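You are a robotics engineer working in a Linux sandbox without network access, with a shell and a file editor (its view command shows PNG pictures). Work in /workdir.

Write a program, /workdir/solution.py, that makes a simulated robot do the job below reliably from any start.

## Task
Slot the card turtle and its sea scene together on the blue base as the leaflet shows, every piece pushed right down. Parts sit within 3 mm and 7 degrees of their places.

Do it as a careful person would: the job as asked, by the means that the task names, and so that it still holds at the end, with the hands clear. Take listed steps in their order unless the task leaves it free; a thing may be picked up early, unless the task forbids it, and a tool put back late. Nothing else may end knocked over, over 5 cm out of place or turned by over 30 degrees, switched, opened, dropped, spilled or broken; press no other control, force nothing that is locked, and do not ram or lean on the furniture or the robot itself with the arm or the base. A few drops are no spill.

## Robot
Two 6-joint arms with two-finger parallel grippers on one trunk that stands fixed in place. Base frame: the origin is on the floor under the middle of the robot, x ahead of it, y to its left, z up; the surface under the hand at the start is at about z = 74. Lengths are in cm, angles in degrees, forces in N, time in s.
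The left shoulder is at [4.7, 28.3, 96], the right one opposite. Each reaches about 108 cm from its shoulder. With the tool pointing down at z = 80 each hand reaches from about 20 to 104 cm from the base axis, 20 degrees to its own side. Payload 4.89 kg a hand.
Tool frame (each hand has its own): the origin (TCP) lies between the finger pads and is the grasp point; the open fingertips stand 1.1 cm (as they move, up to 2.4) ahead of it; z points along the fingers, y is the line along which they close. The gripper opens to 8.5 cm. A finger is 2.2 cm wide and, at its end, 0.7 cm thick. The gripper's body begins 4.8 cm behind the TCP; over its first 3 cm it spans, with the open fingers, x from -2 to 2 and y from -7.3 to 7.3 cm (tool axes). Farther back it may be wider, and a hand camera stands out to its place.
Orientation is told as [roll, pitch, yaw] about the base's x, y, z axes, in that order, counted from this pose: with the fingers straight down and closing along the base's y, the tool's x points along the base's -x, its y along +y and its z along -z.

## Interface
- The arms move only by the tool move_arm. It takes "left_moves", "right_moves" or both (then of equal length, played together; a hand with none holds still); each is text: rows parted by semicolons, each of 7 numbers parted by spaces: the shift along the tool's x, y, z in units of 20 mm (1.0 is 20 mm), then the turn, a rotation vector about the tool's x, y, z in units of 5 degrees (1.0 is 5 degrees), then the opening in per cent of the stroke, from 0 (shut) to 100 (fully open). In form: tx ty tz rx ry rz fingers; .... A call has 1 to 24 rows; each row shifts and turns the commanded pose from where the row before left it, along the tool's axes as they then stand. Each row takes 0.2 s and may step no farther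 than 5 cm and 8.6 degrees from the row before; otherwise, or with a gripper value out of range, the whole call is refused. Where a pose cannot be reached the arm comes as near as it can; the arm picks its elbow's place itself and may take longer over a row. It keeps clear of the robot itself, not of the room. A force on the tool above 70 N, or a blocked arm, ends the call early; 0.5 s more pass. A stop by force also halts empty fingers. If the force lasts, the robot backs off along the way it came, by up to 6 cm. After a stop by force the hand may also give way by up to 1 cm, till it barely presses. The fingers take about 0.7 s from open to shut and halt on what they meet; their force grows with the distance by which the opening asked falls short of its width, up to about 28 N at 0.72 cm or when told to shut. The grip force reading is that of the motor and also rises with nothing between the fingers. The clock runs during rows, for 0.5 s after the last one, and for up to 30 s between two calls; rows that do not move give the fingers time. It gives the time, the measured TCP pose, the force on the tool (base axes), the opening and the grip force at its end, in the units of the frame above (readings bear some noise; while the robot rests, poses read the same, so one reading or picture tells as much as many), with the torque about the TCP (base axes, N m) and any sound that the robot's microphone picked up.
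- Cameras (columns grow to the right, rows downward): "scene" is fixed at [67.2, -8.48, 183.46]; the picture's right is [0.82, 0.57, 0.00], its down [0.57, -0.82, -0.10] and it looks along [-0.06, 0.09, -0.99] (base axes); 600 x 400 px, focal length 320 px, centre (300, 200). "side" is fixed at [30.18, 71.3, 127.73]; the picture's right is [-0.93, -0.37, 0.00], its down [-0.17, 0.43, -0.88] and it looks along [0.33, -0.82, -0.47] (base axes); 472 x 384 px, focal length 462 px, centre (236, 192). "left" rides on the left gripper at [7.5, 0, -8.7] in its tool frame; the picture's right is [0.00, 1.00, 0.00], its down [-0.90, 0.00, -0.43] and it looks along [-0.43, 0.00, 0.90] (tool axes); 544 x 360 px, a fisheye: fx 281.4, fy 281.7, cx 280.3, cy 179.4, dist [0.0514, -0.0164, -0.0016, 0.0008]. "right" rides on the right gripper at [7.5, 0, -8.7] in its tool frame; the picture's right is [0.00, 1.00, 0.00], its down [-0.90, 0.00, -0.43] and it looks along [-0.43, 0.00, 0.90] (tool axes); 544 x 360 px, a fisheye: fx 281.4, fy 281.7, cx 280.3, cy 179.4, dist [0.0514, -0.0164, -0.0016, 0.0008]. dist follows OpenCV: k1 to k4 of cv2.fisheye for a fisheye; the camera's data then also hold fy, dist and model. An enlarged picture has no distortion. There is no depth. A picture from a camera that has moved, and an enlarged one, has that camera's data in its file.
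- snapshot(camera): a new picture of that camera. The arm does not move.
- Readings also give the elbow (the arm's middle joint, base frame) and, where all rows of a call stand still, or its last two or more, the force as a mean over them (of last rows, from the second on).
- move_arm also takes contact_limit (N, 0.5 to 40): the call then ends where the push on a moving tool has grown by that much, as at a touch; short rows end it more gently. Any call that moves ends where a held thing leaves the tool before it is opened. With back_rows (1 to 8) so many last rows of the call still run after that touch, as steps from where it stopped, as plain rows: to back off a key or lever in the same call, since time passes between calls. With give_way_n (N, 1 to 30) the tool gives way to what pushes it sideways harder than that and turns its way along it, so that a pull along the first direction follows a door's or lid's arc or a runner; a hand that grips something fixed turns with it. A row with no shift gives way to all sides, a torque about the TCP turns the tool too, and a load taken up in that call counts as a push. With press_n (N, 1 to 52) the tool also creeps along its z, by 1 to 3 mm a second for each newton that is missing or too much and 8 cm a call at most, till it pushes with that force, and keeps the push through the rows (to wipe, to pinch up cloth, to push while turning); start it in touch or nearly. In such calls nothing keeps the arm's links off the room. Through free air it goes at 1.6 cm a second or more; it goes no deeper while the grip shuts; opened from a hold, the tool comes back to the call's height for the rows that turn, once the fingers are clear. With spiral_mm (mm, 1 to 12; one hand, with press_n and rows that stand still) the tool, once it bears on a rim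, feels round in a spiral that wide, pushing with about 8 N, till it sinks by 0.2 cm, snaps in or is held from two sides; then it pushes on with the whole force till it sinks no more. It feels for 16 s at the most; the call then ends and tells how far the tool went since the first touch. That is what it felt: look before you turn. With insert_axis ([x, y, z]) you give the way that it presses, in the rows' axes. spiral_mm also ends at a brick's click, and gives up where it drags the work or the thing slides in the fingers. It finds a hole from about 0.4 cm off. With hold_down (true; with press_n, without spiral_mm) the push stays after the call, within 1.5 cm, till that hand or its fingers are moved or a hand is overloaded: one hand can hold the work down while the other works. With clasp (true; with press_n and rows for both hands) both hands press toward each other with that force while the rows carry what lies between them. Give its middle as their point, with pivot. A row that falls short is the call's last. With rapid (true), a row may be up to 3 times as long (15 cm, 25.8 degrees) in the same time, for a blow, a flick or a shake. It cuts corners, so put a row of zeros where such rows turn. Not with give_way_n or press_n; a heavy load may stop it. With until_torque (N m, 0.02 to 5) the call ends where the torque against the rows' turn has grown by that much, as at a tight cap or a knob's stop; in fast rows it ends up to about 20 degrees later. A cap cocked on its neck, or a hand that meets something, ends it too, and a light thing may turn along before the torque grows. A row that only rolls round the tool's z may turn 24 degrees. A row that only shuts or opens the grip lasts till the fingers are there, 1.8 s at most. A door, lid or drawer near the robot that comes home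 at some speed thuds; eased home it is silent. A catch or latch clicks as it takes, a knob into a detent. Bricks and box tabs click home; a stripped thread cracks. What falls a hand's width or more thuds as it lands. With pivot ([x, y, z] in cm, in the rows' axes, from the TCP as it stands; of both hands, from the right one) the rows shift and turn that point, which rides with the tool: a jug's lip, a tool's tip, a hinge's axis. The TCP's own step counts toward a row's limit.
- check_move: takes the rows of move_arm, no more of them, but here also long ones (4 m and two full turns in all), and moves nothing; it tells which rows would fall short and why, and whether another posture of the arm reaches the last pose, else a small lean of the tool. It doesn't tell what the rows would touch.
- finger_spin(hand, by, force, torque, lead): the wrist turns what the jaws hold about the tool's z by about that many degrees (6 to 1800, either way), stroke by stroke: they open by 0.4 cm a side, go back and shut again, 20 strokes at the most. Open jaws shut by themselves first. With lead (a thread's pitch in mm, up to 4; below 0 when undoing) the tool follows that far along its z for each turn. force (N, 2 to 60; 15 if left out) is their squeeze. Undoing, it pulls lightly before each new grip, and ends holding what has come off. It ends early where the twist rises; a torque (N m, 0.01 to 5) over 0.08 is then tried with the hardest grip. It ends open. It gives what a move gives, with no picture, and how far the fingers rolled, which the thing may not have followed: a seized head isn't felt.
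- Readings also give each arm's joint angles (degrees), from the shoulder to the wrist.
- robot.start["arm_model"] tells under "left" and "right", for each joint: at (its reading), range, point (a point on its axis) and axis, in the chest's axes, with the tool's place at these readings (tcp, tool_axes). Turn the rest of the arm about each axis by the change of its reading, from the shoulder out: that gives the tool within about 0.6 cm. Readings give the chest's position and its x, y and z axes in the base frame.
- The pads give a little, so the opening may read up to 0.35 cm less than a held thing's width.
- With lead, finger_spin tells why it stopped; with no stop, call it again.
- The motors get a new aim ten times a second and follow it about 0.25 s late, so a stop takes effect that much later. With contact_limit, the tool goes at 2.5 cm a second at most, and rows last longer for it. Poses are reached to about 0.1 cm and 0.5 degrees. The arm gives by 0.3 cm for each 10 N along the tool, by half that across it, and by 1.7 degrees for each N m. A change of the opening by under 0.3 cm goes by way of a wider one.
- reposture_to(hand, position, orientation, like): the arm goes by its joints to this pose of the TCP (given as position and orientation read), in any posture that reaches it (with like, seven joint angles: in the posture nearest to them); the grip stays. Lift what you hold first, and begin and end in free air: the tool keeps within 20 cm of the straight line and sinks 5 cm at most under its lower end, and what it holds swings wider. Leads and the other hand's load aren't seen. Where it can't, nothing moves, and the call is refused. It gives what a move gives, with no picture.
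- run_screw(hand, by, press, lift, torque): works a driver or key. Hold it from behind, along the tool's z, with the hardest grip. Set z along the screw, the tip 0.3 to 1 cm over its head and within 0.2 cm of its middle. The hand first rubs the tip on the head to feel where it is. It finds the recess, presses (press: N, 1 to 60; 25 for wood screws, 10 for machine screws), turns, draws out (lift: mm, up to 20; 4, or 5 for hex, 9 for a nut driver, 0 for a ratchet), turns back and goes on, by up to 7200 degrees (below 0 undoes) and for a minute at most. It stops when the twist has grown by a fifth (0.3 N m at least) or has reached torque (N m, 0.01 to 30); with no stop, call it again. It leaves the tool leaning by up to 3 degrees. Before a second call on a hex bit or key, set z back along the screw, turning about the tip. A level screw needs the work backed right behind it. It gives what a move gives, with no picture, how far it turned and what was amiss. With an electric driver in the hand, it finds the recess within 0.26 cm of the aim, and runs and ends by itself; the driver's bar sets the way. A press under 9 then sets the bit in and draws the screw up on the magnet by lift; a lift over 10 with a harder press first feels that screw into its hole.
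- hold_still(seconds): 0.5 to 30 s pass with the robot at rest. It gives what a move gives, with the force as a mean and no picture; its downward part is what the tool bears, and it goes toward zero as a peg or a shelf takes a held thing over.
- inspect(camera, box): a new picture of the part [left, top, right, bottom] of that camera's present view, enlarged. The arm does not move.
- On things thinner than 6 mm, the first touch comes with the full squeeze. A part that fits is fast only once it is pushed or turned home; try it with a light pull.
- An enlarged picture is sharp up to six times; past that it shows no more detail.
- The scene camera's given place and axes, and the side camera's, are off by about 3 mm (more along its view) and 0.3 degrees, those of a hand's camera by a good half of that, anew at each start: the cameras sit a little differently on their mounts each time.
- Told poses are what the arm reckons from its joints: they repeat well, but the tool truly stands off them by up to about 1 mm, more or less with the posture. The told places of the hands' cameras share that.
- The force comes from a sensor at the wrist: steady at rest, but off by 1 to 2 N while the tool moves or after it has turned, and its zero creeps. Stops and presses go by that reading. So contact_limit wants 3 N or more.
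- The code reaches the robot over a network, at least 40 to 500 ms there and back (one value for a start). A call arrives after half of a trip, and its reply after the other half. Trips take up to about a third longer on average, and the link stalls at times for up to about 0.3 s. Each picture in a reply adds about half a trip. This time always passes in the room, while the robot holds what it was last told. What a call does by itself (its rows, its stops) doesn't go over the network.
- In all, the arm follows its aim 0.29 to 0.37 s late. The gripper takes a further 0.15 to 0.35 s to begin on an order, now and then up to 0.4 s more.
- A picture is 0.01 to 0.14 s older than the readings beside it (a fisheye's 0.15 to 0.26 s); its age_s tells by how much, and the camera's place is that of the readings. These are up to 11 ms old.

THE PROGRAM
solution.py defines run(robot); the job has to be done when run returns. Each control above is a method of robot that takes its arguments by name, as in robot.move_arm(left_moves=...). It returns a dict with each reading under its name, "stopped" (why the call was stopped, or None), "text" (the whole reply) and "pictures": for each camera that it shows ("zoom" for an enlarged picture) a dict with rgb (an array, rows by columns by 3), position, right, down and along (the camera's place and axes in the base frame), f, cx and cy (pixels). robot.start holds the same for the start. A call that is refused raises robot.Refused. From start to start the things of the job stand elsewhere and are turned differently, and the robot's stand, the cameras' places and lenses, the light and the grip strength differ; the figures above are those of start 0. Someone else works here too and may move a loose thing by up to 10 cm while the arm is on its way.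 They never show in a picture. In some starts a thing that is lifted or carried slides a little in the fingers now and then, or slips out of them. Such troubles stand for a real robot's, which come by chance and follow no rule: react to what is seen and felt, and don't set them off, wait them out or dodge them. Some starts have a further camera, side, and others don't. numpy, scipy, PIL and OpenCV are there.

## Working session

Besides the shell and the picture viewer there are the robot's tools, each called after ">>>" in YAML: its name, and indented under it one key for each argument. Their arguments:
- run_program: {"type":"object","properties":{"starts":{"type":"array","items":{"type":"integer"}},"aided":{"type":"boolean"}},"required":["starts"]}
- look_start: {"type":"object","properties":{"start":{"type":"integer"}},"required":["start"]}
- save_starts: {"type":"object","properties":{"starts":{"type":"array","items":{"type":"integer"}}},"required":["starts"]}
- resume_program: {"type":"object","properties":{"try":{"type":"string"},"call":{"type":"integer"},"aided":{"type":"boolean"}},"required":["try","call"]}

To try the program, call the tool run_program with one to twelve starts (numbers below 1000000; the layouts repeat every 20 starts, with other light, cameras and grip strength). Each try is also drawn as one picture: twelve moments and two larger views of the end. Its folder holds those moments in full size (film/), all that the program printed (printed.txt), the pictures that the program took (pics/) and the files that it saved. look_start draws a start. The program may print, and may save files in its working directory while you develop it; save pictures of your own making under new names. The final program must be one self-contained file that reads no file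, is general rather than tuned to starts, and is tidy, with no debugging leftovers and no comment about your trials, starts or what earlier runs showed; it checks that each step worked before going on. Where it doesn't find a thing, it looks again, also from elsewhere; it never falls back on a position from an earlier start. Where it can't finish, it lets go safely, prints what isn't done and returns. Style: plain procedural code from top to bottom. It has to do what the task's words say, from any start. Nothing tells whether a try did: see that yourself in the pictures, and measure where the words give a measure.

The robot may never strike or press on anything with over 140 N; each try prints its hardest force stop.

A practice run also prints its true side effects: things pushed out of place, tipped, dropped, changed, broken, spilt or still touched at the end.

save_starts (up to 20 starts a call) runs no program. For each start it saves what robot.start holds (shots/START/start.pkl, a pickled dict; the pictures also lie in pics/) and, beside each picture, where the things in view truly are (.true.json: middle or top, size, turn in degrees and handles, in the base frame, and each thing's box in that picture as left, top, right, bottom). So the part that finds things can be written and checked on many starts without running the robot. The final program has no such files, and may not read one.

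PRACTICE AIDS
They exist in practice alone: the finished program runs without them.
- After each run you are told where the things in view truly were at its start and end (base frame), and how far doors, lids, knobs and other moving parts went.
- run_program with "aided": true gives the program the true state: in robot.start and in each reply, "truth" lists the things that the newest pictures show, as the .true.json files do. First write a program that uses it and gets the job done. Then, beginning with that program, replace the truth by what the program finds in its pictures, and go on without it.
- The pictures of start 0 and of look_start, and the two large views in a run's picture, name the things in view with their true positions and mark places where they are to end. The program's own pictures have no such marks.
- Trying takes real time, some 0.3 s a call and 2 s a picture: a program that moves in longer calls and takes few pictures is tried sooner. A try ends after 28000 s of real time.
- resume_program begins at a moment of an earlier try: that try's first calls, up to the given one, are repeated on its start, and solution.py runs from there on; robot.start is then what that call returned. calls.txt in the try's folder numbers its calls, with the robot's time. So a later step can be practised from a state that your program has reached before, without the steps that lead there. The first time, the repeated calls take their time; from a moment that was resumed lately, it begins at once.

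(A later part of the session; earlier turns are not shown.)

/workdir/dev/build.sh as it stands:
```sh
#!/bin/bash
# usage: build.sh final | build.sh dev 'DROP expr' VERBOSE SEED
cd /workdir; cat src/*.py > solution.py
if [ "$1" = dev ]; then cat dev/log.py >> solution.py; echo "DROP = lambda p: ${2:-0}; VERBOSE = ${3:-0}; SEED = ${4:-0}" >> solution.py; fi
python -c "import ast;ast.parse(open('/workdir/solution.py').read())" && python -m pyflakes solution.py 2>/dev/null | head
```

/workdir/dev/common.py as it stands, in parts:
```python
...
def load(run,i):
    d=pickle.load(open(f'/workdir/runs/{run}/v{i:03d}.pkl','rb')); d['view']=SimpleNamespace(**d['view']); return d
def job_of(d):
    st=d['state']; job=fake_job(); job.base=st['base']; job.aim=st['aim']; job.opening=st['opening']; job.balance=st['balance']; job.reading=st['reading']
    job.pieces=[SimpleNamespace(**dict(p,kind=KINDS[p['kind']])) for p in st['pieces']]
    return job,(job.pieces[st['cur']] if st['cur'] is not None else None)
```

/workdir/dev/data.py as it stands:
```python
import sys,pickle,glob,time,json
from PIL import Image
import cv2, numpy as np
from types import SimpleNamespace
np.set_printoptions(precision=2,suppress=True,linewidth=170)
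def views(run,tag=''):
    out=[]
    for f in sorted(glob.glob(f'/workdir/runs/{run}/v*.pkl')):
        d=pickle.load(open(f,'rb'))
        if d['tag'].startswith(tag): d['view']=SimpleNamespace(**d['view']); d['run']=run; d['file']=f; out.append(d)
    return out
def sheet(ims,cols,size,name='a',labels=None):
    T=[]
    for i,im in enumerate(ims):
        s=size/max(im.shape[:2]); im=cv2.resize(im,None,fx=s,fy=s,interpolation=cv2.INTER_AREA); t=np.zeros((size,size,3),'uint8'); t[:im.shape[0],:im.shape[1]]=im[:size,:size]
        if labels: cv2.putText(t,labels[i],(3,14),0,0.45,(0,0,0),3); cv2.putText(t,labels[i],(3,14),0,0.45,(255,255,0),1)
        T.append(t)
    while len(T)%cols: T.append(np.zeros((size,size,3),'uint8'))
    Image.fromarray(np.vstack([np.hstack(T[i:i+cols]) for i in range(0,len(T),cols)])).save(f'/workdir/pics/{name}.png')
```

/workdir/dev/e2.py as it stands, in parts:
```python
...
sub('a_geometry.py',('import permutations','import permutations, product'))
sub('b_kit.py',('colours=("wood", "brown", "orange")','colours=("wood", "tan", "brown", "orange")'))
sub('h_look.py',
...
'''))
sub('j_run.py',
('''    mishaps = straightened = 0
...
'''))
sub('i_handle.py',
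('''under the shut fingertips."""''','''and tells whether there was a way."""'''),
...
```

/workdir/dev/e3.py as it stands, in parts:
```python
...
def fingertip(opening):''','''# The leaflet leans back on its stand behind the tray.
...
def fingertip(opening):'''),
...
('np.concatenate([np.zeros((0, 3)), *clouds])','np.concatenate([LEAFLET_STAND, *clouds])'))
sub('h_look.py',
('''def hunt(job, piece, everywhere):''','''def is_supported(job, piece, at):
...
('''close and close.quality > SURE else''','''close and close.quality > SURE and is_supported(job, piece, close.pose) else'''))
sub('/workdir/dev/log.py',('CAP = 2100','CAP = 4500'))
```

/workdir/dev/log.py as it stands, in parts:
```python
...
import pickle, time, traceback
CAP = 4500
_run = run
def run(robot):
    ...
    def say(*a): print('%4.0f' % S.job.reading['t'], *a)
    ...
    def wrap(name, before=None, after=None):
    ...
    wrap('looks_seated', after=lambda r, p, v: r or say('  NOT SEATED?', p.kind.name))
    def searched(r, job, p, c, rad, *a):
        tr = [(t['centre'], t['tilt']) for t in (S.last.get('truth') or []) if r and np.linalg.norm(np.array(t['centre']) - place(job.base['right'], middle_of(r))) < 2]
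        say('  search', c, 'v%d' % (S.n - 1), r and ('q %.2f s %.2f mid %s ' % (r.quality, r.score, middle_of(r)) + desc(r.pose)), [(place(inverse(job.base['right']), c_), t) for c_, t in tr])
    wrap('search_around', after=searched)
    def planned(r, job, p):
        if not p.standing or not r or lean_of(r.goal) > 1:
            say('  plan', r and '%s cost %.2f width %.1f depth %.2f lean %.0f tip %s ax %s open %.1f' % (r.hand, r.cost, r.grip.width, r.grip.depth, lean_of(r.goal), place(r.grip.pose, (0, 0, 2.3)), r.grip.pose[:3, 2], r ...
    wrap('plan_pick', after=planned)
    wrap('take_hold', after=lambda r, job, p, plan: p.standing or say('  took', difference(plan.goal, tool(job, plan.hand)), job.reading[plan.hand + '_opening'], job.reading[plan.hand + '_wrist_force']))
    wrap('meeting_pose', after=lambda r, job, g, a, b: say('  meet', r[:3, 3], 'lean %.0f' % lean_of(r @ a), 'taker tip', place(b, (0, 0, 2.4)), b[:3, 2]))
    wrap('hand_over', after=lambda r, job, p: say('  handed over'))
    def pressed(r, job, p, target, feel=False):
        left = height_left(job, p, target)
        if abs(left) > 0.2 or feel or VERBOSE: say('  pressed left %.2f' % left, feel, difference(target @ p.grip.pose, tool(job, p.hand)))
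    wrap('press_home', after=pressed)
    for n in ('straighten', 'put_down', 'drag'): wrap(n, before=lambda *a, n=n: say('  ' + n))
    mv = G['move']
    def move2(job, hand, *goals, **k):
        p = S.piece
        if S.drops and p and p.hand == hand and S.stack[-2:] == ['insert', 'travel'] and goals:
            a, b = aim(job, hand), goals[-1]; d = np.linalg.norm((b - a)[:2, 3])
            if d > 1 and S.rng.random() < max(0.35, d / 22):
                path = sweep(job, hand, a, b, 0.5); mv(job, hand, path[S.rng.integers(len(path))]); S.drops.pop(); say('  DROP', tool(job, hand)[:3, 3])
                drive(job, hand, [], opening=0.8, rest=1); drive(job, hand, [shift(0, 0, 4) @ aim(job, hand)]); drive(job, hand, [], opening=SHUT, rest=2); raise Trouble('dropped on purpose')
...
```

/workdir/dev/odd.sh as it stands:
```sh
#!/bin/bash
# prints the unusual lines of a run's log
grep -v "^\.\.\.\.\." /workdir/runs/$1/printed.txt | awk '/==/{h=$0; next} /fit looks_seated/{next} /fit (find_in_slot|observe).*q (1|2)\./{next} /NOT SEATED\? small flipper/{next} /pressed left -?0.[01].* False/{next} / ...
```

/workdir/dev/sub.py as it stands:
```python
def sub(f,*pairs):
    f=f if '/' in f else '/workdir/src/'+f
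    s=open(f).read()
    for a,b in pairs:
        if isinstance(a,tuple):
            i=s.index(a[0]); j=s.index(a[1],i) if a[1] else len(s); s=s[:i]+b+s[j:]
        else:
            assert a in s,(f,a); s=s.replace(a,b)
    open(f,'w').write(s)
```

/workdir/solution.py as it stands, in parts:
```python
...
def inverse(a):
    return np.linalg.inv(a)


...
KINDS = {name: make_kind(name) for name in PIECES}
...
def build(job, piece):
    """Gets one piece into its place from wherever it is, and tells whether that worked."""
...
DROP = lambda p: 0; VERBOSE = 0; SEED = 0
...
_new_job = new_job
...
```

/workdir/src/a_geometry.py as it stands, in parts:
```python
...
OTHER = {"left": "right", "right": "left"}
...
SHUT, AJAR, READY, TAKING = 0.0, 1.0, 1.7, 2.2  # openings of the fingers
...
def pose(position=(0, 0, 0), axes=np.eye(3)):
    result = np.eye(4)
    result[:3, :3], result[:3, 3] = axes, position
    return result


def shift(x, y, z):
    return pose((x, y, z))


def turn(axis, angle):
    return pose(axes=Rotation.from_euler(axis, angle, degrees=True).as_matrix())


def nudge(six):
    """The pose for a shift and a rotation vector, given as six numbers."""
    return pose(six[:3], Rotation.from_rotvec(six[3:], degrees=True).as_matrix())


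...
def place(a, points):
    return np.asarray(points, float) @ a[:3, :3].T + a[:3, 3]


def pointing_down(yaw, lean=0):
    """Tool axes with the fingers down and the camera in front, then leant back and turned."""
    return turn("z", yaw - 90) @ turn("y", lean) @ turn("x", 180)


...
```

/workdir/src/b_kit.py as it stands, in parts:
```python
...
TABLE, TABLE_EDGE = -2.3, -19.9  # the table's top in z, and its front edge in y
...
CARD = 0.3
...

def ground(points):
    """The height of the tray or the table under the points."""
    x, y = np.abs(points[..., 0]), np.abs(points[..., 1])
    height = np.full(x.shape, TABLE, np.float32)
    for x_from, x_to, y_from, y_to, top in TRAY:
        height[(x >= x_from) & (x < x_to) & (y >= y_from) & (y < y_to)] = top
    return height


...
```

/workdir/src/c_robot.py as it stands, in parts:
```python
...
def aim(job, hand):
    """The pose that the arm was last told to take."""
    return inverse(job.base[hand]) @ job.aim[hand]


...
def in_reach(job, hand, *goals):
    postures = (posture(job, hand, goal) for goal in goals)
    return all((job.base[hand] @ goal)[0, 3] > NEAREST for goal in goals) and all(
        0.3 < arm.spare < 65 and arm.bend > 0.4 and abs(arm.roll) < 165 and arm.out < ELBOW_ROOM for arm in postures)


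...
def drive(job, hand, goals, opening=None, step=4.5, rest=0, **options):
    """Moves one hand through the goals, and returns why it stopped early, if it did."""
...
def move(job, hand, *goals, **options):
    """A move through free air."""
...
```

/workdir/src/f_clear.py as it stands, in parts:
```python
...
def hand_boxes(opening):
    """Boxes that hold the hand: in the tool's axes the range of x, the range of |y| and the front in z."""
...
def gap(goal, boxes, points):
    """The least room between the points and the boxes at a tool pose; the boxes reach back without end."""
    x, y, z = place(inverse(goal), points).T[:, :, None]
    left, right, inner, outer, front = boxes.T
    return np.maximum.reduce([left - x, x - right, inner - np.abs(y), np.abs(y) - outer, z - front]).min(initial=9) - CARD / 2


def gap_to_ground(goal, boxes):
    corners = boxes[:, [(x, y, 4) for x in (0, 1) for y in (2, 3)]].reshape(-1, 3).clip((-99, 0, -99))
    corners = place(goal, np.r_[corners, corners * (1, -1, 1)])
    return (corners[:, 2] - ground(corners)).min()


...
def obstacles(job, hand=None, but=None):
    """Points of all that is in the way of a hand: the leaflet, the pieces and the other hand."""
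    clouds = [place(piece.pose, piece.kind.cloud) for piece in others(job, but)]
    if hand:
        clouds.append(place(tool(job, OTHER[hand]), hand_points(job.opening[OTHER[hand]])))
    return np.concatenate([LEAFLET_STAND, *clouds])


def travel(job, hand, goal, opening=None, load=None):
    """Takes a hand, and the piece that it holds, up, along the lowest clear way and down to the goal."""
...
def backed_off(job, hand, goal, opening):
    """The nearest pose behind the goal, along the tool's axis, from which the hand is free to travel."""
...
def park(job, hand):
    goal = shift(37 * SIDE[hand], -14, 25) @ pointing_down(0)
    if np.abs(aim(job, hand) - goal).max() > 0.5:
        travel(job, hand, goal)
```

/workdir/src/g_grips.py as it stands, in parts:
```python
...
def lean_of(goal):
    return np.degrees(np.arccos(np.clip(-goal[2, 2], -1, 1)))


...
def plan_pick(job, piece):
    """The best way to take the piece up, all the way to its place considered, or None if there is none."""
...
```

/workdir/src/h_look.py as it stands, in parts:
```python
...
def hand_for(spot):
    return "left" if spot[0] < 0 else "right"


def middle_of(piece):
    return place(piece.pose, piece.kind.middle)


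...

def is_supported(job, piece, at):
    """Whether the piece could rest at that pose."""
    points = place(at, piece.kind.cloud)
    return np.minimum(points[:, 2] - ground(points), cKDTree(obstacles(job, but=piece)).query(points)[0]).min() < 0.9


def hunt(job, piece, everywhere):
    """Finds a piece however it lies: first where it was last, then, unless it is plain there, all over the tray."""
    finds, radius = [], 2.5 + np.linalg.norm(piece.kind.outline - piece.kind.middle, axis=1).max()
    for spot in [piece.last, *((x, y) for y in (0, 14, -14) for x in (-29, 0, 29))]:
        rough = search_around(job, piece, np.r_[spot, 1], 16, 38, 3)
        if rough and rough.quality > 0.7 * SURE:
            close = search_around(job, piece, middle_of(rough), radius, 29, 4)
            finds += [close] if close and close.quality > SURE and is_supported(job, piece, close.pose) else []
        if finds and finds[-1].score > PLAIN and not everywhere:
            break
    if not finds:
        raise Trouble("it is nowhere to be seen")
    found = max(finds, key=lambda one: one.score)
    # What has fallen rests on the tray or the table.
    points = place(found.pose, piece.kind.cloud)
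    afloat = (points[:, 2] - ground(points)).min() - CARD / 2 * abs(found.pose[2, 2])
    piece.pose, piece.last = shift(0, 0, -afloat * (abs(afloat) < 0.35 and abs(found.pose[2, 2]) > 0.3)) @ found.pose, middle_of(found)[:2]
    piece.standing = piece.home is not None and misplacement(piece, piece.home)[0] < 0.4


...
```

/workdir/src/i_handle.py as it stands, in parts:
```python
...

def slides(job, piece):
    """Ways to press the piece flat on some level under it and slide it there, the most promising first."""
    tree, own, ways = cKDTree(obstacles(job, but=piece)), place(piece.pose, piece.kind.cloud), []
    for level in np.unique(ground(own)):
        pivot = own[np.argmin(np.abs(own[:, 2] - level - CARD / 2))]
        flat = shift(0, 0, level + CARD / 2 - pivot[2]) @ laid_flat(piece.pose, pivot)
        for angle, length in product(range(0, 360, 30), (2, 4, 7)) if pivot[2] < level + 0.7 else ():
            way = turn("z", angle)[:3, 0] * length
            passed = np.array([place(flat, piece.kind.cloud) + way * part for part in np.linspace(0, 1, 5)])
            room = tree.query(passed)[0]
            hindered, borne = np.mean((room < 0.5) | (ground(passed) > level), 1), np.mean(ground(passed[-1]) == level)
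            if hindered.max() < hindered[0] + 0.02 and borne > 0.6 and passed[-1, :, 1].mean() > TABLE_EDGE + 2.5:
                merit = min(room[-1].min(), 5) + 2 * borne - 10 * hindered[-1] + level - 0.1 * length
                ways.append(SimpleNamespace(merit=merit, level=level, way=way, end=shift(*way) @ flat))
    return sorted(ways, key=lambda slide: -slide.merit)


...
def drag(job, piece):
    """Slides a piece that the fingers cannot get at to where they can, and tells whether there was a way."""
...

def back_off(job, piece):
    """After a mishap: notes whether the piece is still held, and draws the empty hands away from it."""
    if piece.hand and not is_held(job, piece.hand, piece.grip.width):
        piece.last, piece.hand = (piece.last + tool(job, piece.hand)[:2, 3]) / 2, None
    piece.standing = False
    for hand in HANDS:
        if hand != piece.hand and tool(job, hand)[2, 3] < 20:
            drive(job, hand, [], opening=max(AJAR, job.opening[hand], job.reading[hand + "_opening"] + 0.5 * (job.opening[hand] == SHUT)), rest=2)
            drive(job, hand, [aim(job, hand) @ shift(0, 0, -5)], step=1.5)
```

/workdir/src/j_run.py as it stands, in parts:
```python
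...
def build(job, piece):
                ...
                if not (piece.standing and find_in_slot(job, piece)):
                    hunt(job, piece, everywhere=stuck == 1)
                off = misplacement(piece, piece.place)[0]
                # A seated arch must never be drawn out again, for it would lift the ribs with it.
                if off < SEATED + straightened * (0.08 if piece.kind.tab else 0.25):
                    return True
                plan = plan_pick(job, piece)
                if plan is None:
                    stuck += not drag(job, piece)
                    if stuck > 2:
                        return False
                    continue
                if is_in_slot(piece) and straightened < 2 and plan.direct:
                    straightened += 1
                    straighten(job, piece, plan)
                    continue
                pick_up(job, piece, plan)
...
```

```bash
cd /workdir && cat > /tmp/e.py <<'EOF'
exec(open('/workdir/dev/sub.py').read())
sub('i_handle.py',
 (('def slides(job, piece):', 'def back_off('), '''def shoved(kind, at, rear, step):
    """The pose of a card after a small push at its rear edge, riding up what it leans on; None if it is blocked."""
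    for pitch in range(-8, 7):
        moved = shift(*rear + step) @ nudge(np.r_[0, 0, 0, pitch * np.cross(step, (0, 0, 1)) / np.linalg.norm(step)]) @ shift(*-rear) @ at
        if clearance(kind, moved) > min(clearance(kind, at), CARD / 2) - 0.01:
            return moved
    return None


def pushes(job, piece, hand, angle, yaw):
    """Pushes of growing length on the piece's edge with the shut fingers, as far as both have room."""
    own, points, boxes = place(piece.pose, piece.kind.cloud), obstacles(job, but=piece), hand_boxes(SHUT)
    ahead, tree, at = turn("z", angle)[:3, 0], cKDTree(points), piece.pose
    in_line = own[np.abs(np.cross(own - own.mean(0), ahead)[:, 2]) < 0.7]
    rear = in_line[np.argmin(in_line @ ahead)]
    tip, crowded = rear - 1.6 * ahead, np.mean(tree.query(own)[0] < 0.5)
    start = shift(*tip[:2], ground(tip) + 0.1 + fingertip(SHUT)) @ pointing_down(angle + yaw)
    if ground(tip) > rear[2] or gap(start, boxes, own) < 0.1 or not in_reach(job, hand, start, shift(*7 * ahead) @ start):
        return
    for length in np.arange(-0.6, 6.1, 0.3):
        end = shift(*ahead * (length + 0.6)) @ start
        at = shoved(piece.kind, at, rear + ahead * (length - 0.3), 0.3 * ahead) if length > 0.1 else at
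        if at is None or gap(end, boxes, points) < 0.2 or gap_to_ground(end, boxes) < 0.05:
            return
        cloud = place(at, piece.kind.cloud)
        room = tree.query(cloud)[0]
        if np.mean(room < 0.5) > crowded + 0.02 or cloud[:, 1].mean() < TABLE_EDGE + 2:
            return
        if length > 0.8:
            merit = min(room.min(), 4) + 3 * cloud[:, 2].mean() + ground(cloud).mean() - 0.1 * length
            yield SimpleNamespace(merit=merit, start=start, end=end, result=at)


def plan_push(job, piece, hand):
    """A push after which the piece can be taken, else the most promising one not yet tried; None if there is none."""
    options = [max(pushes(job, piece, hand, angle, yaw), key=lambda push: push.merit, default=None)
               for angle, yaw in product(range(0, 360, 15), (0, 90, 180, 270))]
    options = [push for push in options if push and all(np.abs(push.start - tried).max() > 0.7 for tried in piece.failed)]
    options, lying, helpful = sorted(options, key=lambda push: -push.merit), piece.pose, None
    for push in options:
        piece.pose = push.result
        if plan_pick(job, piece):
            helpful = push
            break
    piece.pose = lying
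    return helpful or next(iter(options), None)


def push_free(job, piece):
    """Pushes a piece that the fingers cannot take towards where they can, and tells whether there was a way."""
    hand = hand_for(middle_of(piece))
    push = plan_push(job, piece, hand)
    if push is None:
        return False
    piece.failed.append(push.start)
    park(job, OTHER[hand])
    travel(job, hand, backed_off(job, hand, push.start, SHUT), SHUT)
    drive(job, hand, [shift(0, 0, 0.6) @ push.start], step=0.5, contact_limit=5)
    if drive(job, hand, [shift(0, 0, -0.5) @ push.start], step=0.12, contact_limit=4):
        drive(job, hand, [shift(0, 0, 0.1) @ aim(job, hand)])
    way = push.end[:3, 3] - push.start[:3, 3]
    drive(job, hand, [shift(*way) @ aim(job, hand)], step=0.3, contact_limit=6)
    piece.last = place(push.result, piece.kind.middle)[:2]
    move(job, hand, shift(*-0.5 * way / np.linalg.norm(way)) @ aim(job, hand), shift(0, 0, 8) @ aim(job, hand), step=1.5)
    return True


'''))
sub('j_run.py', ('stuck += not drag(job, piece)', 'stuck += not push_free(job, piece)'))
sub('h_look.py',
 ('def is_supported(job, piece, at):', '''def clearance(kind, at):
    """How far the card's middle plane keeps above the tray and the table."""
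    points = place(at, kind.cloud)
    return (points[:, 2] - ground(points)).min()


def is_supported(job, piece, at):'''),
 (('    points = place(at, piece.kind.cloud)\n    return np.minimum(', '\n\ndef hunt('), '''    return min(clearance(piece.kind, at), cKDTree(obstacles(job, but=piece)).query(place(at, piece.kind.cloud))[0].min()) < 0.9
'''),
 (('    points = place(found.pose, piece.kind.cloud)\n    afloat', '    piece.pose, piece.last = shift(0, 0, -afloat'), '    afloat = clearance(piece.kind, found.pose) - CARD / 2 * abs(found.pose[2, 2])\n'))
sub('/workdir/dev/log.py', ("('straighten', 'put_down', 'drag')", "('straighten', 'put_down', 'push_free')"),
 ("        if not p.standing or not r or lean_of(r.goal) > 1:", "        if 'plan_push' not in S.stack and (not p.standing or not r or lean_of(r.goal) > 1):"),
 ("    wrap('plan_pick', after=planned)\n", "    wrap('plan_pick', after=planned)\n    wrap('plan_push', after=lambda r, job, p, h: say('  push', r and (r.start[:3, 3], r.end[:3, 3], place(r.result, p.kind.middle), r.result[:3, 2])))\n"))
EOF
python /tmp/e.py
cat > dev/t_slide.py <<'EOF'
exec(open('/workdir/dev/common.py').read())
def mk(p,mid,u,n):
    T=pose((0,0,0),Rotation.from_matrix(np.c_[u,np.cross(n,u),n]).as_matrix()); T=shift(*mid)@T@shift(*-p.kind.middle)
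    return shift(0,0,CARD/2*abs(T[2,2])-clearance(p.kind,T))@T
for run_,i,mid,u,n in (('016_start21',65,(-32.1,-14.52,-0.64),(1,-.03,-.02),(0,.57,-.82)),('016_start21',65,(-32.2,-15.88,-1.05),(-1,.01,0),(0,-.42,.91)),('016_start21',65,(-32.19,-16.08,-1.57),(-1,.01,0),(0,-.23,.97)),('016_start28',83,(22.72,-8.79,0.09),(-.98,-.21,0),(0,0,1))):
  job,p=job_of(load(run_,i)); p.pose=mk(p,mid,u,n); p.failed=[]; print('--',middle_of(p))
  for it in range(4):
    t=time.time(); r=plan_pick(job,p); print('pick',r and (r.cost,r.grip.width,r.grip.depth,lean_of(r.goal)))
    if r: break
    s=plan_push(job,p,hand_for(middle_of(p)))
    if not s: print('no push'); break
    p.pose=s.result; print('%.2f'%s.merit,s.start[:3,3],s.end[:3,3],middle_of(p),p.pose[:3,2],time.time()-t)
EOF
python dev/t_slide.py
```

```text
-- [-32.1  -14.52  -0.63]
pick None
2.69 [-30.3  -18.14   0.19] [-30.69 -16.69   0.19] [-32.25 -13.96  -0.21] [-0.04  0.71 -0.7 ] 2.68333101272583
pick (np.float64(6.061135599071835), 0.3, 1.4, np.float64(20.082827779203413))
-- [-32.2  -15.88  -0.98]
pick None
3.69 [-35.05 -19.3    0.19] [-33.55 -16.7    0.19] [-31.35 -14.4    0.15] [-0.18 -0.73  0.66] 4.721947431564331
pick (np.float64(5.434556798347842), 0.3, 2.4, np.float64(33.569379754746066))
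-- [-32.19 -16.08  -0.48]
pick (np.float64(4.611759087408581), np.float64(5.182856998384617), np.float64(0.14637554765903793), np.float64(13.338766092250728))
-- [22.72 -8.79  0.15]
pick None
0.49 [ 18.25 -11.58   2.49] [ 19.52 -10.31   2.49] [23.57 -7.94  0.15] [0. 0. 1.] 3.587419033050537
pick (np.float64(5.192447694735351), np.float64(5.182856998384617), np.float64(0.14999999999999958), np.float64(8.537736462515939e-07))
```

```bash
cd /workdir && cat > /tmp/e.py <<'EOF'
exec(open('/workdir/dev/sub.py').read())
sub('b_kit.py',
 ('def ground(points):\n    """The height of the tray or the table under the points."""', 'def ground(points, inset=0.0):\n    """The height of the tray or the table under the points; the inset draws the edges of its steps back."""'),
 ('height[(x >= x_from) & (x < x_to) & (y >= y_from) & (y < y_to)] = top', 'height[(x >= x_from + inset * (x_from > 0)) & (x < x_to - inset) & (y >= y_from) & (y < y_to - inset)] = top'))
sub('h_look.py', ('    return (points[:, 2] - ground(points)).min()\n', '    return (points[:, 2] - ground(points, 0.2)).min()\n'))
sub('i_handle.py',
 (('    for pitch in range(-8, 7):', '    return None\n\n\ndef pushes'), '''    hinge = np.cross((0, 0, 1), at[:3, 2] * np.sign(at[2, 2]))
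    for pitch in range(-8, 9) if np.linalg.norm(hinge) > 0.1 else (0,):
        moved = shift(*rear + step) @ nudge(np.r_[0, 0, 0, pitch * hinge / (np.linalg.norm(hinge) + 1e-9)]) @ shift(*-rear) @ at
        if abs(clearance(kind, moved) - min(clearance(kind, at), CARD / 2)) < 0.1 or clearance(kind, moved) > CARD / 2 and pitch == 0:
            return moved
'''))
EOF
python /tmp/e.py; sed -n '/^def shoved/,/^def pushes/p' src/i_handle.py
```

```text
def shoved(kind, at, rear, step):
    """The pose of a card after a small push at its rear edge, riding up what it leans on; None if it is blocked."""
    hinge = np.cross((0, 0, 1), at[:3, 2] * np.sign(at[2, 2]))
    for pitch in range(-8, 9) if np.linalg.norm(hinge) > 0.1 else (0,):
        moved = shift(*rear + step) @ nudge(np.r_[0, 0, 0, pitch * hinge / (np.linalg.norm(hinge) + 1e-9)]) @ shift(*-rear) @ at
        if abs(clearance(kind, moved) - min(clearance(kind, at), CARD / 2)) < 0.1 or clearance(kind, moved) > CARD / 2 and pitch == 0:
            return moved
    return None


def pushes(job, piece, hand, angle, yaw):
```

```bash
cd /workdir && cat > /tmp/e.py <<'EOF'
exec(open('/workdir/dev/sub.py').read())
sub('i_handle.py',
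 (('    hinge = np.cross((0, 0, 1), at[:3, 2]', '    return None\n\n\ndef pushes'), '''    hinge = np.cross((0, 0, 1), at[:3, 2] * np.sign(at[2, 2]))
    slope = np.linalg.norm(hinge)
    for pitch in [angle * hinge / slope for angle in range(-8, 9)] if slope > 0.14 else [np.zeros(3)]:
        moved = nudge(np.r_[rear + step, pitch]) @ shift(*-rear) @ at
        if clearance(kind, moved) > 0:
            return moved
'''))
EOF
python /tmp/e.py; python dev/t_slide.py
```

```text
-- [-32.1  -14.52  -0.63]
pick None
4.18 [-32.59 -10.69   2.49] [-32.59 -13.09   2.49] [-32.1  -16.8    0.79] [ 0.    0.05 -1.  ] 4.870990514755249
pick (np.float64(4.2667272785680606), np.float64(5.179485730053075), 0.8, np.float64(2.803293146864888))
-- [-32.2  -15.88  -1.03]
pick None
3.40 [-30.92 -19.83   0.19] [-31.85 -16.36   0.19] [-32.98 -13.54  -0.25] [-0.   -0.72  0.7 ] 2.2764523029327393
pick (np.float64(6.17268540149262), 0.3, 1.4, np.float64(24.026959375703875))
-- [-32.19 -16.08  -1.53]
pick None
3.12 [-30.91 -20.21   0.19] [-31.92 -16.44   0.19] [-33.05 -13.54  -0.33] [-0.   -0.69  0.73] 4.4725117683410645
pick None
6.65 [-27.28 -11.31   2.49] [-29.31 -11.85   2.49] [-34.5  -14.62   1.26] [-0.   -0.06  1.  ] 5.390814542770386
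pick (np.float64(4.267948985211303), np.float64(5.182856998384617), 0.8, np.float64(3.3387660922511553))
-- [22.72 -8.79  0.15]
pick None
0.49 [ 18.25 -11.58   2.49] [ 19.52 -10.31   2.49] [23.57 -7.94  0.15] [0. 0. 1.] 2.8593287467956543
pick (np.float64(5.192447694735351), np.float64(5.182856998384617), np.float64(0.14999999999999958), np.float64(8.537736462515939e-07))
```

```bash
cd /workdir && cat > /tmp/e.py <<'EOF'
exec(open('/workdir/dev/sub.py').read())
sub('i_handle.py',
 (('def shoved(', 'def plan_push('), '''def shoved(kind, at, rear, step, pitches):
    """How a card comes to rest when a point of its edge is pushed on by a small step; None if it is blocked."""
    pivot, hinge = place(at, rear), np.cross((0, 0, 1), at[:3, 2] * np.sign(at[2, 2]))
    poses = [nudge(np.r_[pivot + step, pitch * hinge / max(np.linalg.norm(hinge), 0.1)]) @ shift(*-pivot) @ at for pitch in pitches]
    rested = min((shift(0, 0, CARD / 2 - clearance(kind, one)) @ one for one in poses), key=lambda one: place(one, kind.middle)[2])
    return rested if place(rested - at, kind.middle)[2] < 0.4 else None


def pushes(job, piece, hand, angle, yaw):
    """Pushes of growing length on the piece's edge with the shut fingers, as far as both have room."""
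    kind, at, ahead = piece.kind, piece.pose, turn("z", angle)[:3, 0]
    own, points, boxes = place(at, kind.cloud), obstacles(job, but=piece), hand_boxes(SHUT)
    rear = np.argmin(own @ ahead + 99 * (np.abs(np.cross(own - own.mean(0), ahead)[:, 2]) > 0.7))
    tip, tree = own[rear] - 1.6 * ahead, cKDTree(points)
    start = shift(*tip[:2], ground(tip) + 0.1 + fingertip(SHUT)) @ pointing_down(angle + yaw)
    if ground(tip) > own[rear, 2] or gap(start, boxes, own) < 0.1 or not in_reach(job, hand, start, shift(*7 * ahead) @ start):
        return
    crowded = np.mean(tree.query(own)[0] < 0.5)
    for length in np.arange(-0.6, 6.1, 0.3):
        end = shift(*ahead * (length + 0.6)) @ start
        if length > 0.1:
            # A card rides up or down a step of the tray, but keeps its lean against another piece.
            at = shoved(kind, at, kind.cloud[rear], 0.3 * ahead, (0,) if crowded else range(-5, 6))
        if at is None or gap(end, boxes, points) < 0.2 or gap_to_ground(end, boxes) < 0.05:
            return
        cloud = place(at, kind.cloud)
        room = tree.query(cloud)[0]
        if np.mean(room < 0.5) > crowded + 0.02 or cloud[:, 1].mean() < TABLE_EDGE + 2:
            return
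        if length > 0.8:
            merit = min(room.min(), 4) + 3 * cloud[:, 2].mean() + ground(cloud).mean() - 0.1 * length
            yield SimpleNamespace(merit=merit, start=start, end=end, result=at)


'''))
EOF
python /tmp/e.py; python dev/t_slide.py
```

```text
-- [-32.1  -14.52  -0.63]
pick None
3.33 [-31.59 -18.34   0.19] [-31.59 -16.24   0.19] [-32.1  -13.46  -0.07] [ 0.    0.75 -0.66] 2.7647247314453125
pick (np.float64(5.9746606971543414), 0.3, 2.4, np.float64(33.63218041676037))
-- [-32.2  -15.88  -1.03]
pick None
4.20 [-32.53 -19.92   0.19] [-32.53 -16.02   0.19] [-32.2  -13.15   0.22] [-0.   -0.72  0.7 ] 3.472766637802124
pick (np.float64(6.027914917556213), 0.3, 2.4, np.float64(35.11063349705912))
-- [-32.19 -16.08  -1.53]
pick None
2.40 [-29.12 -19.55   0.19] [-30.77 -16.69   0.19] [-33.54 -14.12  -0.5 ] [-0.   -0.61  0.8 ] 2.1602938175201416
pick None
5.24 [-33.87 -17.86   0.19] [-33.87 -16.06   0.19] [-33.54 -13.2    0.19] [-0.   -0.72  0.69] 3.1178627014160156
pick (np.float64(6.029338967563453), 0.3, 2.4, np.float64(35.15108698028107))
-- [22.72 -8.79  0.15]
pick None
0.49 [ 18.25 -11.58   2.49] [ 19.52 -10.31   2.49] [23.57 -7.94  0.15] [0. 0. 1.] 3.3237011432647705
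pick (np.float64(5.192447694735351), np.float64(5.182856998384617), np.float64(0.14999999999999958), np.float64(8.537736462515939e-07))
```

```bash
cd /workdir && cat > /tmp/e.py <<'EOF'
exec(open('/workdir/dev/sub.py').read())
sub('i_handle.py',
 (('    pivot, hinge = place(at, rear)', '\n\ndef pushes('), '''    pivot, hinge = place(at, rear), np.cross((0, 0, 1), at[:3, 2] * np.sign(at[2, 2]))
    slope = np.linalg.norm(hinge)
    if clearance(kind, shift(*step) @ at) < -0.6 * slope:
        return None
    poses = [nudge(np.r_[pivot + step, pitch * hinge / max(slope, 0.1)]) @ shift(*-pivot) @ at for pitch in pitches]
    return min((shift(0, 0, CARD / 2 - clearance(kind, one)) @ one for one in poses), key=lambda one: place(one, kind.middle)[2])
'''))
EOF
python /tmp/e.py; sed -i 's/range(4):/range(7):/; s/p.pose=s.result;/p.pose=s.result; p.failed.append(s.start);/' dev/t_slide.py; python dev/t_slide.py
```

```text
-- [-32.1  -14.52  -0.63]
pick None
3.33 [-31.59 -18.34   0.19] [-31.59 -16.24   0.19] [-32.1  -13.46  -0.07] [ 0.    0.75 -0.66] 2.8014626502990723
pick (np.float64(5.9746606971543414), 0.3, 2.4, np.float64(33.63218041676037))
-- [-32.2  -15.88  -1.03]
pick None
4.20 [-32.53 -19.92   0.19] [-32.53 -16.02   0.19] [-32.2  -13.15   0.22] [-0.   -0.72  0.7 ] 3.5383286476135254
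pick (np.float64(6.027914917556213), 0.3, 2.4, np.float64(35.11063349705912))
-- [-32.19 -16.08  -1.53]
pick None
no push
-- [22.72 -8.79  0.15]
pick None
0.49 [ 18.25 -11.58   2.49] [ 19.52 -10.31   2.49] [23.57 -7.94  0.15] [0. 0. 1.] 3.0297584533691406
pick (np.float64(5.192447694735351), np.float64(5.182856998384617), np.float64(0.14999999999999958), np.float64(8.537736462515939e-07))
```

```bash
cd /workdir && cat > /tmp/e.py <<'EOF'
exec(open('/workdir/dev/sub.py').read())
sub('i_handle.py',
 (('def pushes(', '    crowded = np.mean(tree.query(own)'), '''def pushes(job, piece, hand, angle, yaw, aside):
    """Pushes of growing length on the piece's edge with the shut fingers, so far aside of its middle, while there is room."""
    kind, at, ahead = piece.kind, piece.pose, turn("z", angle)[:3, 0]
    own, points, boxes = place(at, kind.cloud), obstacles(job, but=piece), hand_boxes(SHUT)
    rear = np.argmin(own @ ahead + 99 * (np.abs(np.cross(own - own.mean(0), ahead)[:, 2] - aside) > 0.4))
    start, tree = shift(*own[rear] - 1.6 * ahead) @ pointing_down(angle + yaw), cKDTree(points)
    rise = 0.1 - gap_to_ground(start, boxes)
    start = shift(0, 0, rise) @ start
    if rise > fingertip(SHUT) or gap(start, boxes, own) < 0.1 or not in_reach(job, hand, start, shift(*7 * ahead) @ start):
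        return
'''),
 (('        if length > 0.8:', '\n\ndef push_free'), '''        if length > 0.8:
            merit = min(room.min(), 4) + 3 * cloud[:, 2].mean() + ground(cloud).mean() + (1 if aside else -0.1) * length
            yield SimpleNamespace(merit=merit, start=start, end=end, result=at)


def best_pushes(job, piece, hand, asides):
    """The best push from each side that has not been tried yet, the most promising first."""
    options = [max(pushes(job, piece, hand, *way), key=lambda push: push.merit, default=None)
               for way in product(range(0, 360, 15), (0, 90, 180, 270), asides)]
    options = [push for push in options if push and all(np.abs(push.start - tried).max() > 0.7 for tried in piece.failed)]
    return sorted(options, key=lambda push: -push.merit)


def plan_push(job, piece, hand):
    """A straight push after which the piece can be taken, else one that turns it, else None."""
    lying = piece.pose
    for push in best_pushes(job, piece, hand, (0,)):
        piece.pose = push.result
        plan, piece.pose = plan_pick(job, piece), lying
        if plan:
            return push
    return next(iter(best_pushes(job, piece, hand, (-1.3, 0, 1.3))), None)
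'''))
EOF
python /tmp/e.py; python dev/t_slide.py
```

```text
-- [-32.1  -14.52  -0.63]
pick None
3.33 [-31.89 -18.34   0.19] [-31.89 -16.24   0.19] [-32.1  -13.46  -0.07] [ 0.    0.75 -0.66] 2.530679702758789
pick (np.float64(5.9746606971543414), 0.3, 2.4, np.float64(33.63218041676037))
-- [-32.2  -15.88  -1.03]
pick None
4.20 [-32.53 -19.92   0.19] [-32.53 -16.02   0.19] [-32.2  -13.15   0.22] [-0.   -0.72  0.7 ] 3.1200027465820312
pick (np.float64(6.027914917556213), 0.3, 2.4, np.float64(35.11063349705912))
-- [-32.19 -16.08  -1.53]
pick None
1.91 [-26.47 -14.98   0.99] [-31.98 -16.45   0.99] [-37.12 -17.41  -1.76] [-0.   -0.15  0.99] 1.7883334159851074
pick None
3.13 [-32.34 -19.24   0.19] [-38.42 -17.61   0.19] [-42.62 -15.95  -1.61] [-0.   -0.2   0.98] 8.288631916046143
pick (np.float64(4.6119152032752755), np.float64(5.179485730053075), np.float64(0.08789760029618965), np.float64(11.338766092250678))
-- [22.72 -8.79  0.15]
pick None
1.39 [16.67 -8.05  2.49] [23.27 -8.05  2.49] [28.72 -8.79  0.15] [0. 0. 1.] 2.483717203140259
pick (np.float64(4.539971063700108), np.float64(5.182856998384617), np.float64(0.14999999999999958), np.float64(8.537736462515939e-07))
```

```bash
cd /workdir && cat > dev/resume.py <<'EOF'
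# usage: resume.py 'code' DROP RUN:vN[:parentRUN:skipped] ...  -> writes solution.py, prints the calls to resume from
exec(open('/workdir/dev/common.py').read())
import base64,zlib,subprocess,os
blobs={}
for spec in sys.argv[3:]:
    run_,n,*parent=spec.split(':'); n=int(n); start=run_.split('start')[1]
    d=load(run_,n); st=pickle.load(open(f'/workdir/shots/{start}/start.pkl','rb'))
    for p in st['pictures'].values(): p['rgb']=np.zeros_like(p['rgb'])
    err={}
    for i in range(12,19):
        e=load(parent[0] if parent else run_,i); err[e['hand']]=inverse(e['view'].told)@e['state']['base'][e['hand']]@e['view'].pose
    call=min((l.split() for l in open(f'/workdir/runs/{run_}/calls.txt') if 'inspect' in l),key=lambda c:abs(float(c[1])-d['state']['reading']['t']))
    print(run_,call,d['tag'],d['state']['reading']['t']); blobs[float(call[1])]=(st,d['state'],err)
blob=base64.b64encode(zlib.compress(pickle.dumps(blobs))).decode()
subprocess.run(['/workdir/dev/build.sh','dev',sys.argv[2]])
open('/workdir/solution.py','a').write(f'''
import base64, zlib
_blobs = pickle.loads(zlib.decompress(base64.b64decode("{blob}")))
_run3 = run
def run(robot):
    global new_job, assemble
    _st, _state, _err = _blobs[min(_blobs, key=lambda t: abs(t - robot.start['t']))]; _new_job = new_job
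    class R:
        start = _st
        def __getattr__(s, n): return getattr(robot, n)
    def new_job(_):
        job = _new_job(SimpleNamespace(start=_st)); job.reading = robot.start; job.mount_error = _err
        for k in ('base', 'aim', 'opening', 'balance'): setattr(job, k, _state[k])
        job.pieces = [SimpleNamespace(**dict(vars(q), **dict(p, kind=KINDS[p['kind']]))) for p, q in zip(_state['pieces'], job.pieces)]
        return job
    def assemble(job):
        piece = job.pieces[_state['cur']]; piece.failed = []
        {sys.argv[1]}
    _run3(R())
''')
EOF
sed -i 's/^CAP = 4500/CAP = 1200/' dev/log.py; python dev/resume.py 'piece.done = build(job, piece)' 0 016_start21:64 019_start21:48:016_start21 016_start28:82 016_start23:35; sed -i 's/^CAP = 1200/CAP = 4500/' dev/log.py
```

```text
016_start21 ['342', '771.3', 's', 'inspect'] build hunt search_around 770.9
019_start21 ['527', '1234.0', 's', 'inspect'] build hunt search_around 1233.6
016_start28 ['417', '807.7', 's', 'inspect'] build hunt search_around 807.6
016_start23 ['154', '291.9', 's', 'inspect'] build hunt search_around 291.9
```

>>> resume_program:
  try: "016_start21"
  call: 342
  aided: true

```text
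start 21: the program ran to its end; ended at 1175 s after 157 calls; force stops 0; side effects: none; picture: runs/020_start21/film.png
truly, at the start (base frame, cm): long shell rib middle [70.6, 34.9, 79.2], turned -90.0 degrees; short shell rib middle [59.0, 34.7, 78.9], turned -90.0 degrees; short shell rib middle [59.0, -30.7, 78.9], turned -90.0 degrees; large shell arch middle [64.8, 34.7, 78.7], turned -90.0 degrees; medium shell arch middle [53.2, 35.3, 78.5], turned -90.0 degrees; medium shell arch middle [53.2, -30.3, 78.5], turned -90.0 degrees; small shell arch middle [47.4, 34.3, 78.0], turned -90.0 degrees; small shell arch middle [47.4, -29.9, 78.0], turned -90.0 degrees; turtle head middle [64.8, 23.7, 78.9], turned -90.0 degrees; turtle tail middle [47.4, -21.3, 77.4], turned -90.0 degrees; large flipper middle [53.2, 24.0, 77.6], turned -90.0 degrees; large flipper middle [64.8, -23.5, 77.6], turned -90.0 degrees; small flipper middle [47.4, 25.3, 77.2], turned -90.0 degrees; small flipper middle [53.2, -20.0, 77.2], turned -90.0 degrees; seaweed frond middle [70.6, 21.7, 80.7], turned -90.0 degrees; seaweed frond middle [70.6, -20.3, 80.7], turned -90.0 degrees
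truly, at the end (base frame, cm): long shell rib middle [59.0, 2.0, 79.2], turned -90.0 degrees; short shell rib middle [62.0, 2.0, 78.9], turned -90.0 degrees; short shell rib middle [56.0, 2.0, 78.9], turned -90.0 degrees; large shell arch middle [59.0, 2.0, 79.7], turned 0.0 degrees; medium shell arch middle [59.0, 4.7, 79.5], turned 180.0 degrees; medium shell arch middle [59.0, -0.7, 79.5], turned 179.0 degrees; small shell arch middle [59.0, 7.4, 79.0], turned 179.0 degrees; small shell arch middle [47.4, -29.9, 78.0], turned -90.0 degrees; turtle head middle [64.8, 23.7, 78.9], turned -90.0 degrees; turtle tail middle [47.4, -21.3, 77.4], turned -90.0 degrees; large flipper middle [53.2, 24.0, 77.6], turned -90.0 degrees; large flipper middle [64.8, -23.5, 77.6], turned -90.0 degrees; small flipper middle [47.4, 25.3, 77.2], turned -90.0 degrees; small flipper middle [53.2, -20.0, 77.2], turned -90.0 degrees; seaweed frond middle [70.6, 21.7, 80.7], turned -90.0 degrees; seaweed frond middle [70.6, -20.3, 80.7], turned -90.0 degrees
6    0.03] at [-31.13   8.29   0.03] u[ 1.   -0.09  0.  ] n[ 0.  0. -1.] [(array([-31.22,   5.52,   0.04]), 90)]
1068   search [-31.36   5.6    0.03] v27 q 1.91 s 1.65 mid [-31.37   5.61   0.1 ] at [-31.13   8.3    0.1 ] u[-1.    0.09 -0.  ] n[0. 0. 1.] [(array([-31.22,   5.52,   0.04]), 90)]
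1068   plan left cost 4.52 width 5.2 depth 0.15 lean 0 tip [-2.25  2.37 -0.4 ] ax [ 0.  0. -1.] open 6.6
1086   took [-0.01 -0.01  0.11  0.03 -0.01  0.15] 5.08 [-3.5, -0.8, 11.8]
1089   off ['build', 'pick_up'] left [-29.09   5.73   5.93] [ 0.01 -0.06  0.57  0.    0.   -0.1 ]
1089   meet [-23.83   3.9    6.13] lean 45 taker tip [ 1.5   3.01 -0.  ] [ 0. -1. -0.]
1112   handed over
1128   fit observe small arch [ 0.18  0.04  0.   -0.    0.   -3.65] q 1.33 s 0.96 v28
1141   pressed left 1.99 False [ 0.23 -0.03 -1.98  0.07  0.16  0.1 ]
Not in place: small arch, head, tail, large flipper, small flipper, large flipper, small flipper, sign, seaweed, seaweed, coral, starfish, fish
real 512.2216289043427
............................................................................................................................................................................................................................................................................................................................................................................................................................................................................................................................................................................................................................................................................................................................................................................................................................................................................................................................................................................................................................................................................................................................................................................................................................................................................................................................................................................................................................................................................................................................................................
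```

```bash
cd /workdir; dev/odd.sh 020_start21 220 | uniq -c | head -60
```

```text
      1  771 == small arch [-5.4 0. ] v0 real 0
      1  792 search [-31.49 -11.52 1. ] v2 q 0.88 s 0.66 mid [-32.06 -14.51 -0.72] u[ 1. -0.02 -0.03] n[-0.01 0.65 -0.76] [[-31.92, -14.58, -0.63]), 125)]
      1  823 search [-32.06 -14.51 -0.72] v6 q 1.91 s 1.47 mid [-32.08 -14.53 -0.66] u[-1. 0.03 0.02] n[0 -0.57 0.82] [[-31.92, -14.58, -0.63]), 125)]
      1  823 plan None
      1  823 push_free
      1  823 push [-31.88, -18.33, 0.19]), array([-31.88, -16.23, 0.19]), array([-32.08, -13.39, 0.03]), array([0 , -0.73, 0.68]))
      1  869 search [-32.08 -13.39 1. ] v9 q 0.85 s 0.65 mid [-32.08 -14.45 -0.73] u[-1. 0.03 0 ] n[-0.02 -0.66 0.75] [[-31.92, -14.58, -0.63]), 126)]
      1  901 search [-32.08 -14.45 -0.73] v13 q 1.91 s 1.45 mid [-32.07 -14.48 -0.66] u[-1. 0.03 0.02] n[0 -0.58 0.81] [[-31.92, -14.58, -0.63]), 126)]
      1  901 plan None
      1  901 push_free
      1  901 push [-31.85, -18.26, 0.19]), array([-31.85, -16.16, 0.19]), array([-32.07, -13.35, 0.05]), array([0 , -0.74, 0.68]))
      1  943 search [-32.07 -13.35 1. ] v16 q 0.74 s 0.17 mid [-32.12 -14.9 0.42] u[ 1. 0.01 -0.01] n[-0.01 1. -0.01] [[-32.02, -14.98, 0.37]), 176)]
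      1  975 search [-32.12 -14.9 0.42] v20 q 1.41 s 0.42 mid [-32.11 -14.92 0.37] u[-1. 0. -0.] n[0 -1. 0.09] [[-32.02, -14.98, 0.37]), 176)]
      1  975 plan left cost 5.13 width 0.3 depth 2.90 lean 30 tip [-0.75 1.7 0 ] ax [ 0.5 0.87 0 ] open 2.0
      1  996 took [-0.03 -0.06 0. 0. 0.06 0.17] 0.28 [0.1, -0.9, 0.4]
      2 small arch: the hands cannot meet
      1  999 put_down
      1 1034 search [-29.69 2.74 1. ] v23 q 0.96 s 0.83 mid [-31.36 5.6 0.03] u[ 1. -0.09 0. ] n[ 0. 0. -1.] [[-31.22, 5.52, 0.04]), 90)]
      1 1068 search [-31.36 5.6 0.03] v27 q 1.91 s 1.65 mid [-31.37 5.61 0.1 ] u[-1. 0.09 0 ] n[0. 0. 1.] [[-31.22, 5.52, 0.04]), 90)]
      1 1068 plan left cost 4.52 width 5.2 depth 0.15 lean 0 tip [-2.25 2.37 -0.4 ] ax [ 0. 0. -1.] open 6.6
      1 1086 took [-0.01 -0.01 0.11 0.03 -0.01 0.15] 5.08 [-3.5, -0.8, 11.8]
      1 1089 off ['build', 'pick_up'] left [-29.09 5.73 5.93] [ 0.01 -0.06 0.57 0. 0. -0.1 ]
      1 1089 meet [-23.83 3.9 6.13] lean 45 taker tip [ 1.5 3.01 0 ] [ 0. -1. -0.]
      1 1112 handed over
      1 1141 pressed left 1.99 False [ 0.23 -0.03 -1.98 0.07 0.16 0.1 ]
      1 Not in place: small arch, head, tail, large flipper, small flipper, large flipper, small flipper, sign, seaweed, seaweed, coral, starfish, fish
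      1 real 512.2216289043427
```

>>> resume_program:
  try: "019_start21"
  call: 527
  aided: true

```text
start 21: the program ran to its end; ended at 2290 s after 425 calls; force stops 2, the hardest at 70 N; side effects: st end0 on the floor; picture: runs/021_start21/film.png
truly, at the start (base frame, cm): long shell rib middle [70.6, 34.9, 79.2], turned -90.0 degrees; short shell rib middle [59.0, 34.7, 78.9], turned -90.0 degrees; short shell rib middle [59.0, -30.7, 78.9], turned -90.0 degrees; large shell arch middle [64.8, 34.7, 78.7], turned -90.0 degrees; medium shell arch middle [53.2, 35.3, 78.5], turned -90.0 degrees; medium shell arch middle [53.2, -30.3, 78.5], turned -90.0 degrees; small shell arch middle [47.4, 34.3, 78.0], turned -90.0 degrees; small shell arch middle [47.4, -29.9, 78.0], turned -90.0 degrees; turtle head middle [64.8, 23.7, 78.9], turned -90.0 degrees; turtle tail middle [47.4, -21.3, 77.4], turned -90.0 degrees; large flipper middle [53.2, 24.0, 77.6], turned -90.0 degrees; large flipper middle [64.8, -23.5, 77.6], turned -90.0 degrees; small flipper middle [47.4, 25.3, 77.2], turned -90.0 degrees; small flipper middle [53.2, -20.0, 77.2], turned -90.0 degrees; seaweed frond middle [70.6, 21.7, 80.7], turned -90.0 degrees; seaweed frond middle [70.6, -20.3, 80.7], turned -90.0 degrees
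truly, at the end (base frame, cm): long shell rib middle [59.0, 2.1, 79.2], turned -90.0 degrees; short shell rib middle [62.0, 2.1, 78.9], turned -90.0 degrees; short shell rib middle [56.0, 2.1, 78.9], turned -90.0 degrees; large shell arch middle [59.0, 2.1, 79.7], turned 0.0 degrees; medium shell arch middle [59.0, 4.8, 79.5], turned -180.0 degrees; medium shell arch middle [59.0, -0.6, 79.5], turned -180.0 degrees; small shell arch middle [29.0, 31.4, 0.1], turned -163.0 degrees; small shell arch middle [47.4, -29.9, 78.0], turned -90.0 degrees; turtle head middle [64.8, 23.7, 78.9], turned -90.0 degrees; turtle tail middle [47.4, -21.3, 77.4], turned -90.0 degrees; large flipper middle [53.2, 24.0, 77.6], turned -90.0 degrees; large flipper middle [64.8, -23.5, 77.6], turned -90.0 degrees; small flipper middle [47.4, 25.3, 77.2], turned -90.0 degrees; small flipper middle [53.2, -20.0, 77.2], turned -90.0 degrees; seaweed frond middle [70.6, 21.7, 80.7], turned -90.0 degrees; seaweed frond middle [70.6, -20.3, 80.7], turned -90.0 degrees
  9.88] u[ 0.66  0.7  -0.29] n[ 0.66 -0.72 -0.23] []
2138   search [ 29 -14   1] v94 q -0.76 s -0.11 mid [ 21.62 -21.06  -0.9 ] at [ 21.63 -21.19  -3.6 ] u[-1.   -0.07  0.  ] n[-0.07  1.   -0.05] []
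small arch: it is nowhere to be seen
2164   search [-35.15 -18.92   1.  ] v97 q -0.00 s -0.00 mid [-52.91 -22.23  11.06] at [-52.6  -22.56  13.72] u[-0.89  0.43  0.16] n[-0.44 -0.9  -0.06] []
2188   search [-29   0   1] v100 q -0.00 s -0.00 mid [-16.49  13.45   6.67] at [-16.58  15.81   5.37] u[ 0.95 -0.13 -0.3 ] n[-0.32 -0.47 -0.82] []
2217   search [0 0 1] v103 q 0.15 s 0.02 mid [-2.7   0.83  1.76] at [-3.23  0.66 -0.88] u[ 0.    1.   -0.07] n[ 0.98 -0.01 -0.2 ] [(array([-2.62,  0.02,  3.16]), 0)]
2240   search [29  0  1] v106 q 0.00 s 0.00 mid [ 12.88 -14.03   7.83] at [ 12.66 -15.79   9.86] u[-0.09 -0.75 -0.66] n[ 0.99 -0.12  0.  ] []
2269   search [-29  14   1] v109 q -0.00 s -0.00 mid [-21.72  -5.7    9.25] at [-21.01  -4.58   6.9 ] u[-0.2   0.91  0.37] n[0.94 0.08 0.32] []
TIME CAP
............................................................................................................................................................................................................................................................................................................................................................................................................................................................................................................................................................................................................................................................................................................................................................................................................................................................................................................................................................................................................................................................................................................................................................................................................................................................................................................................................................................................................................................................................................................................................................
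```

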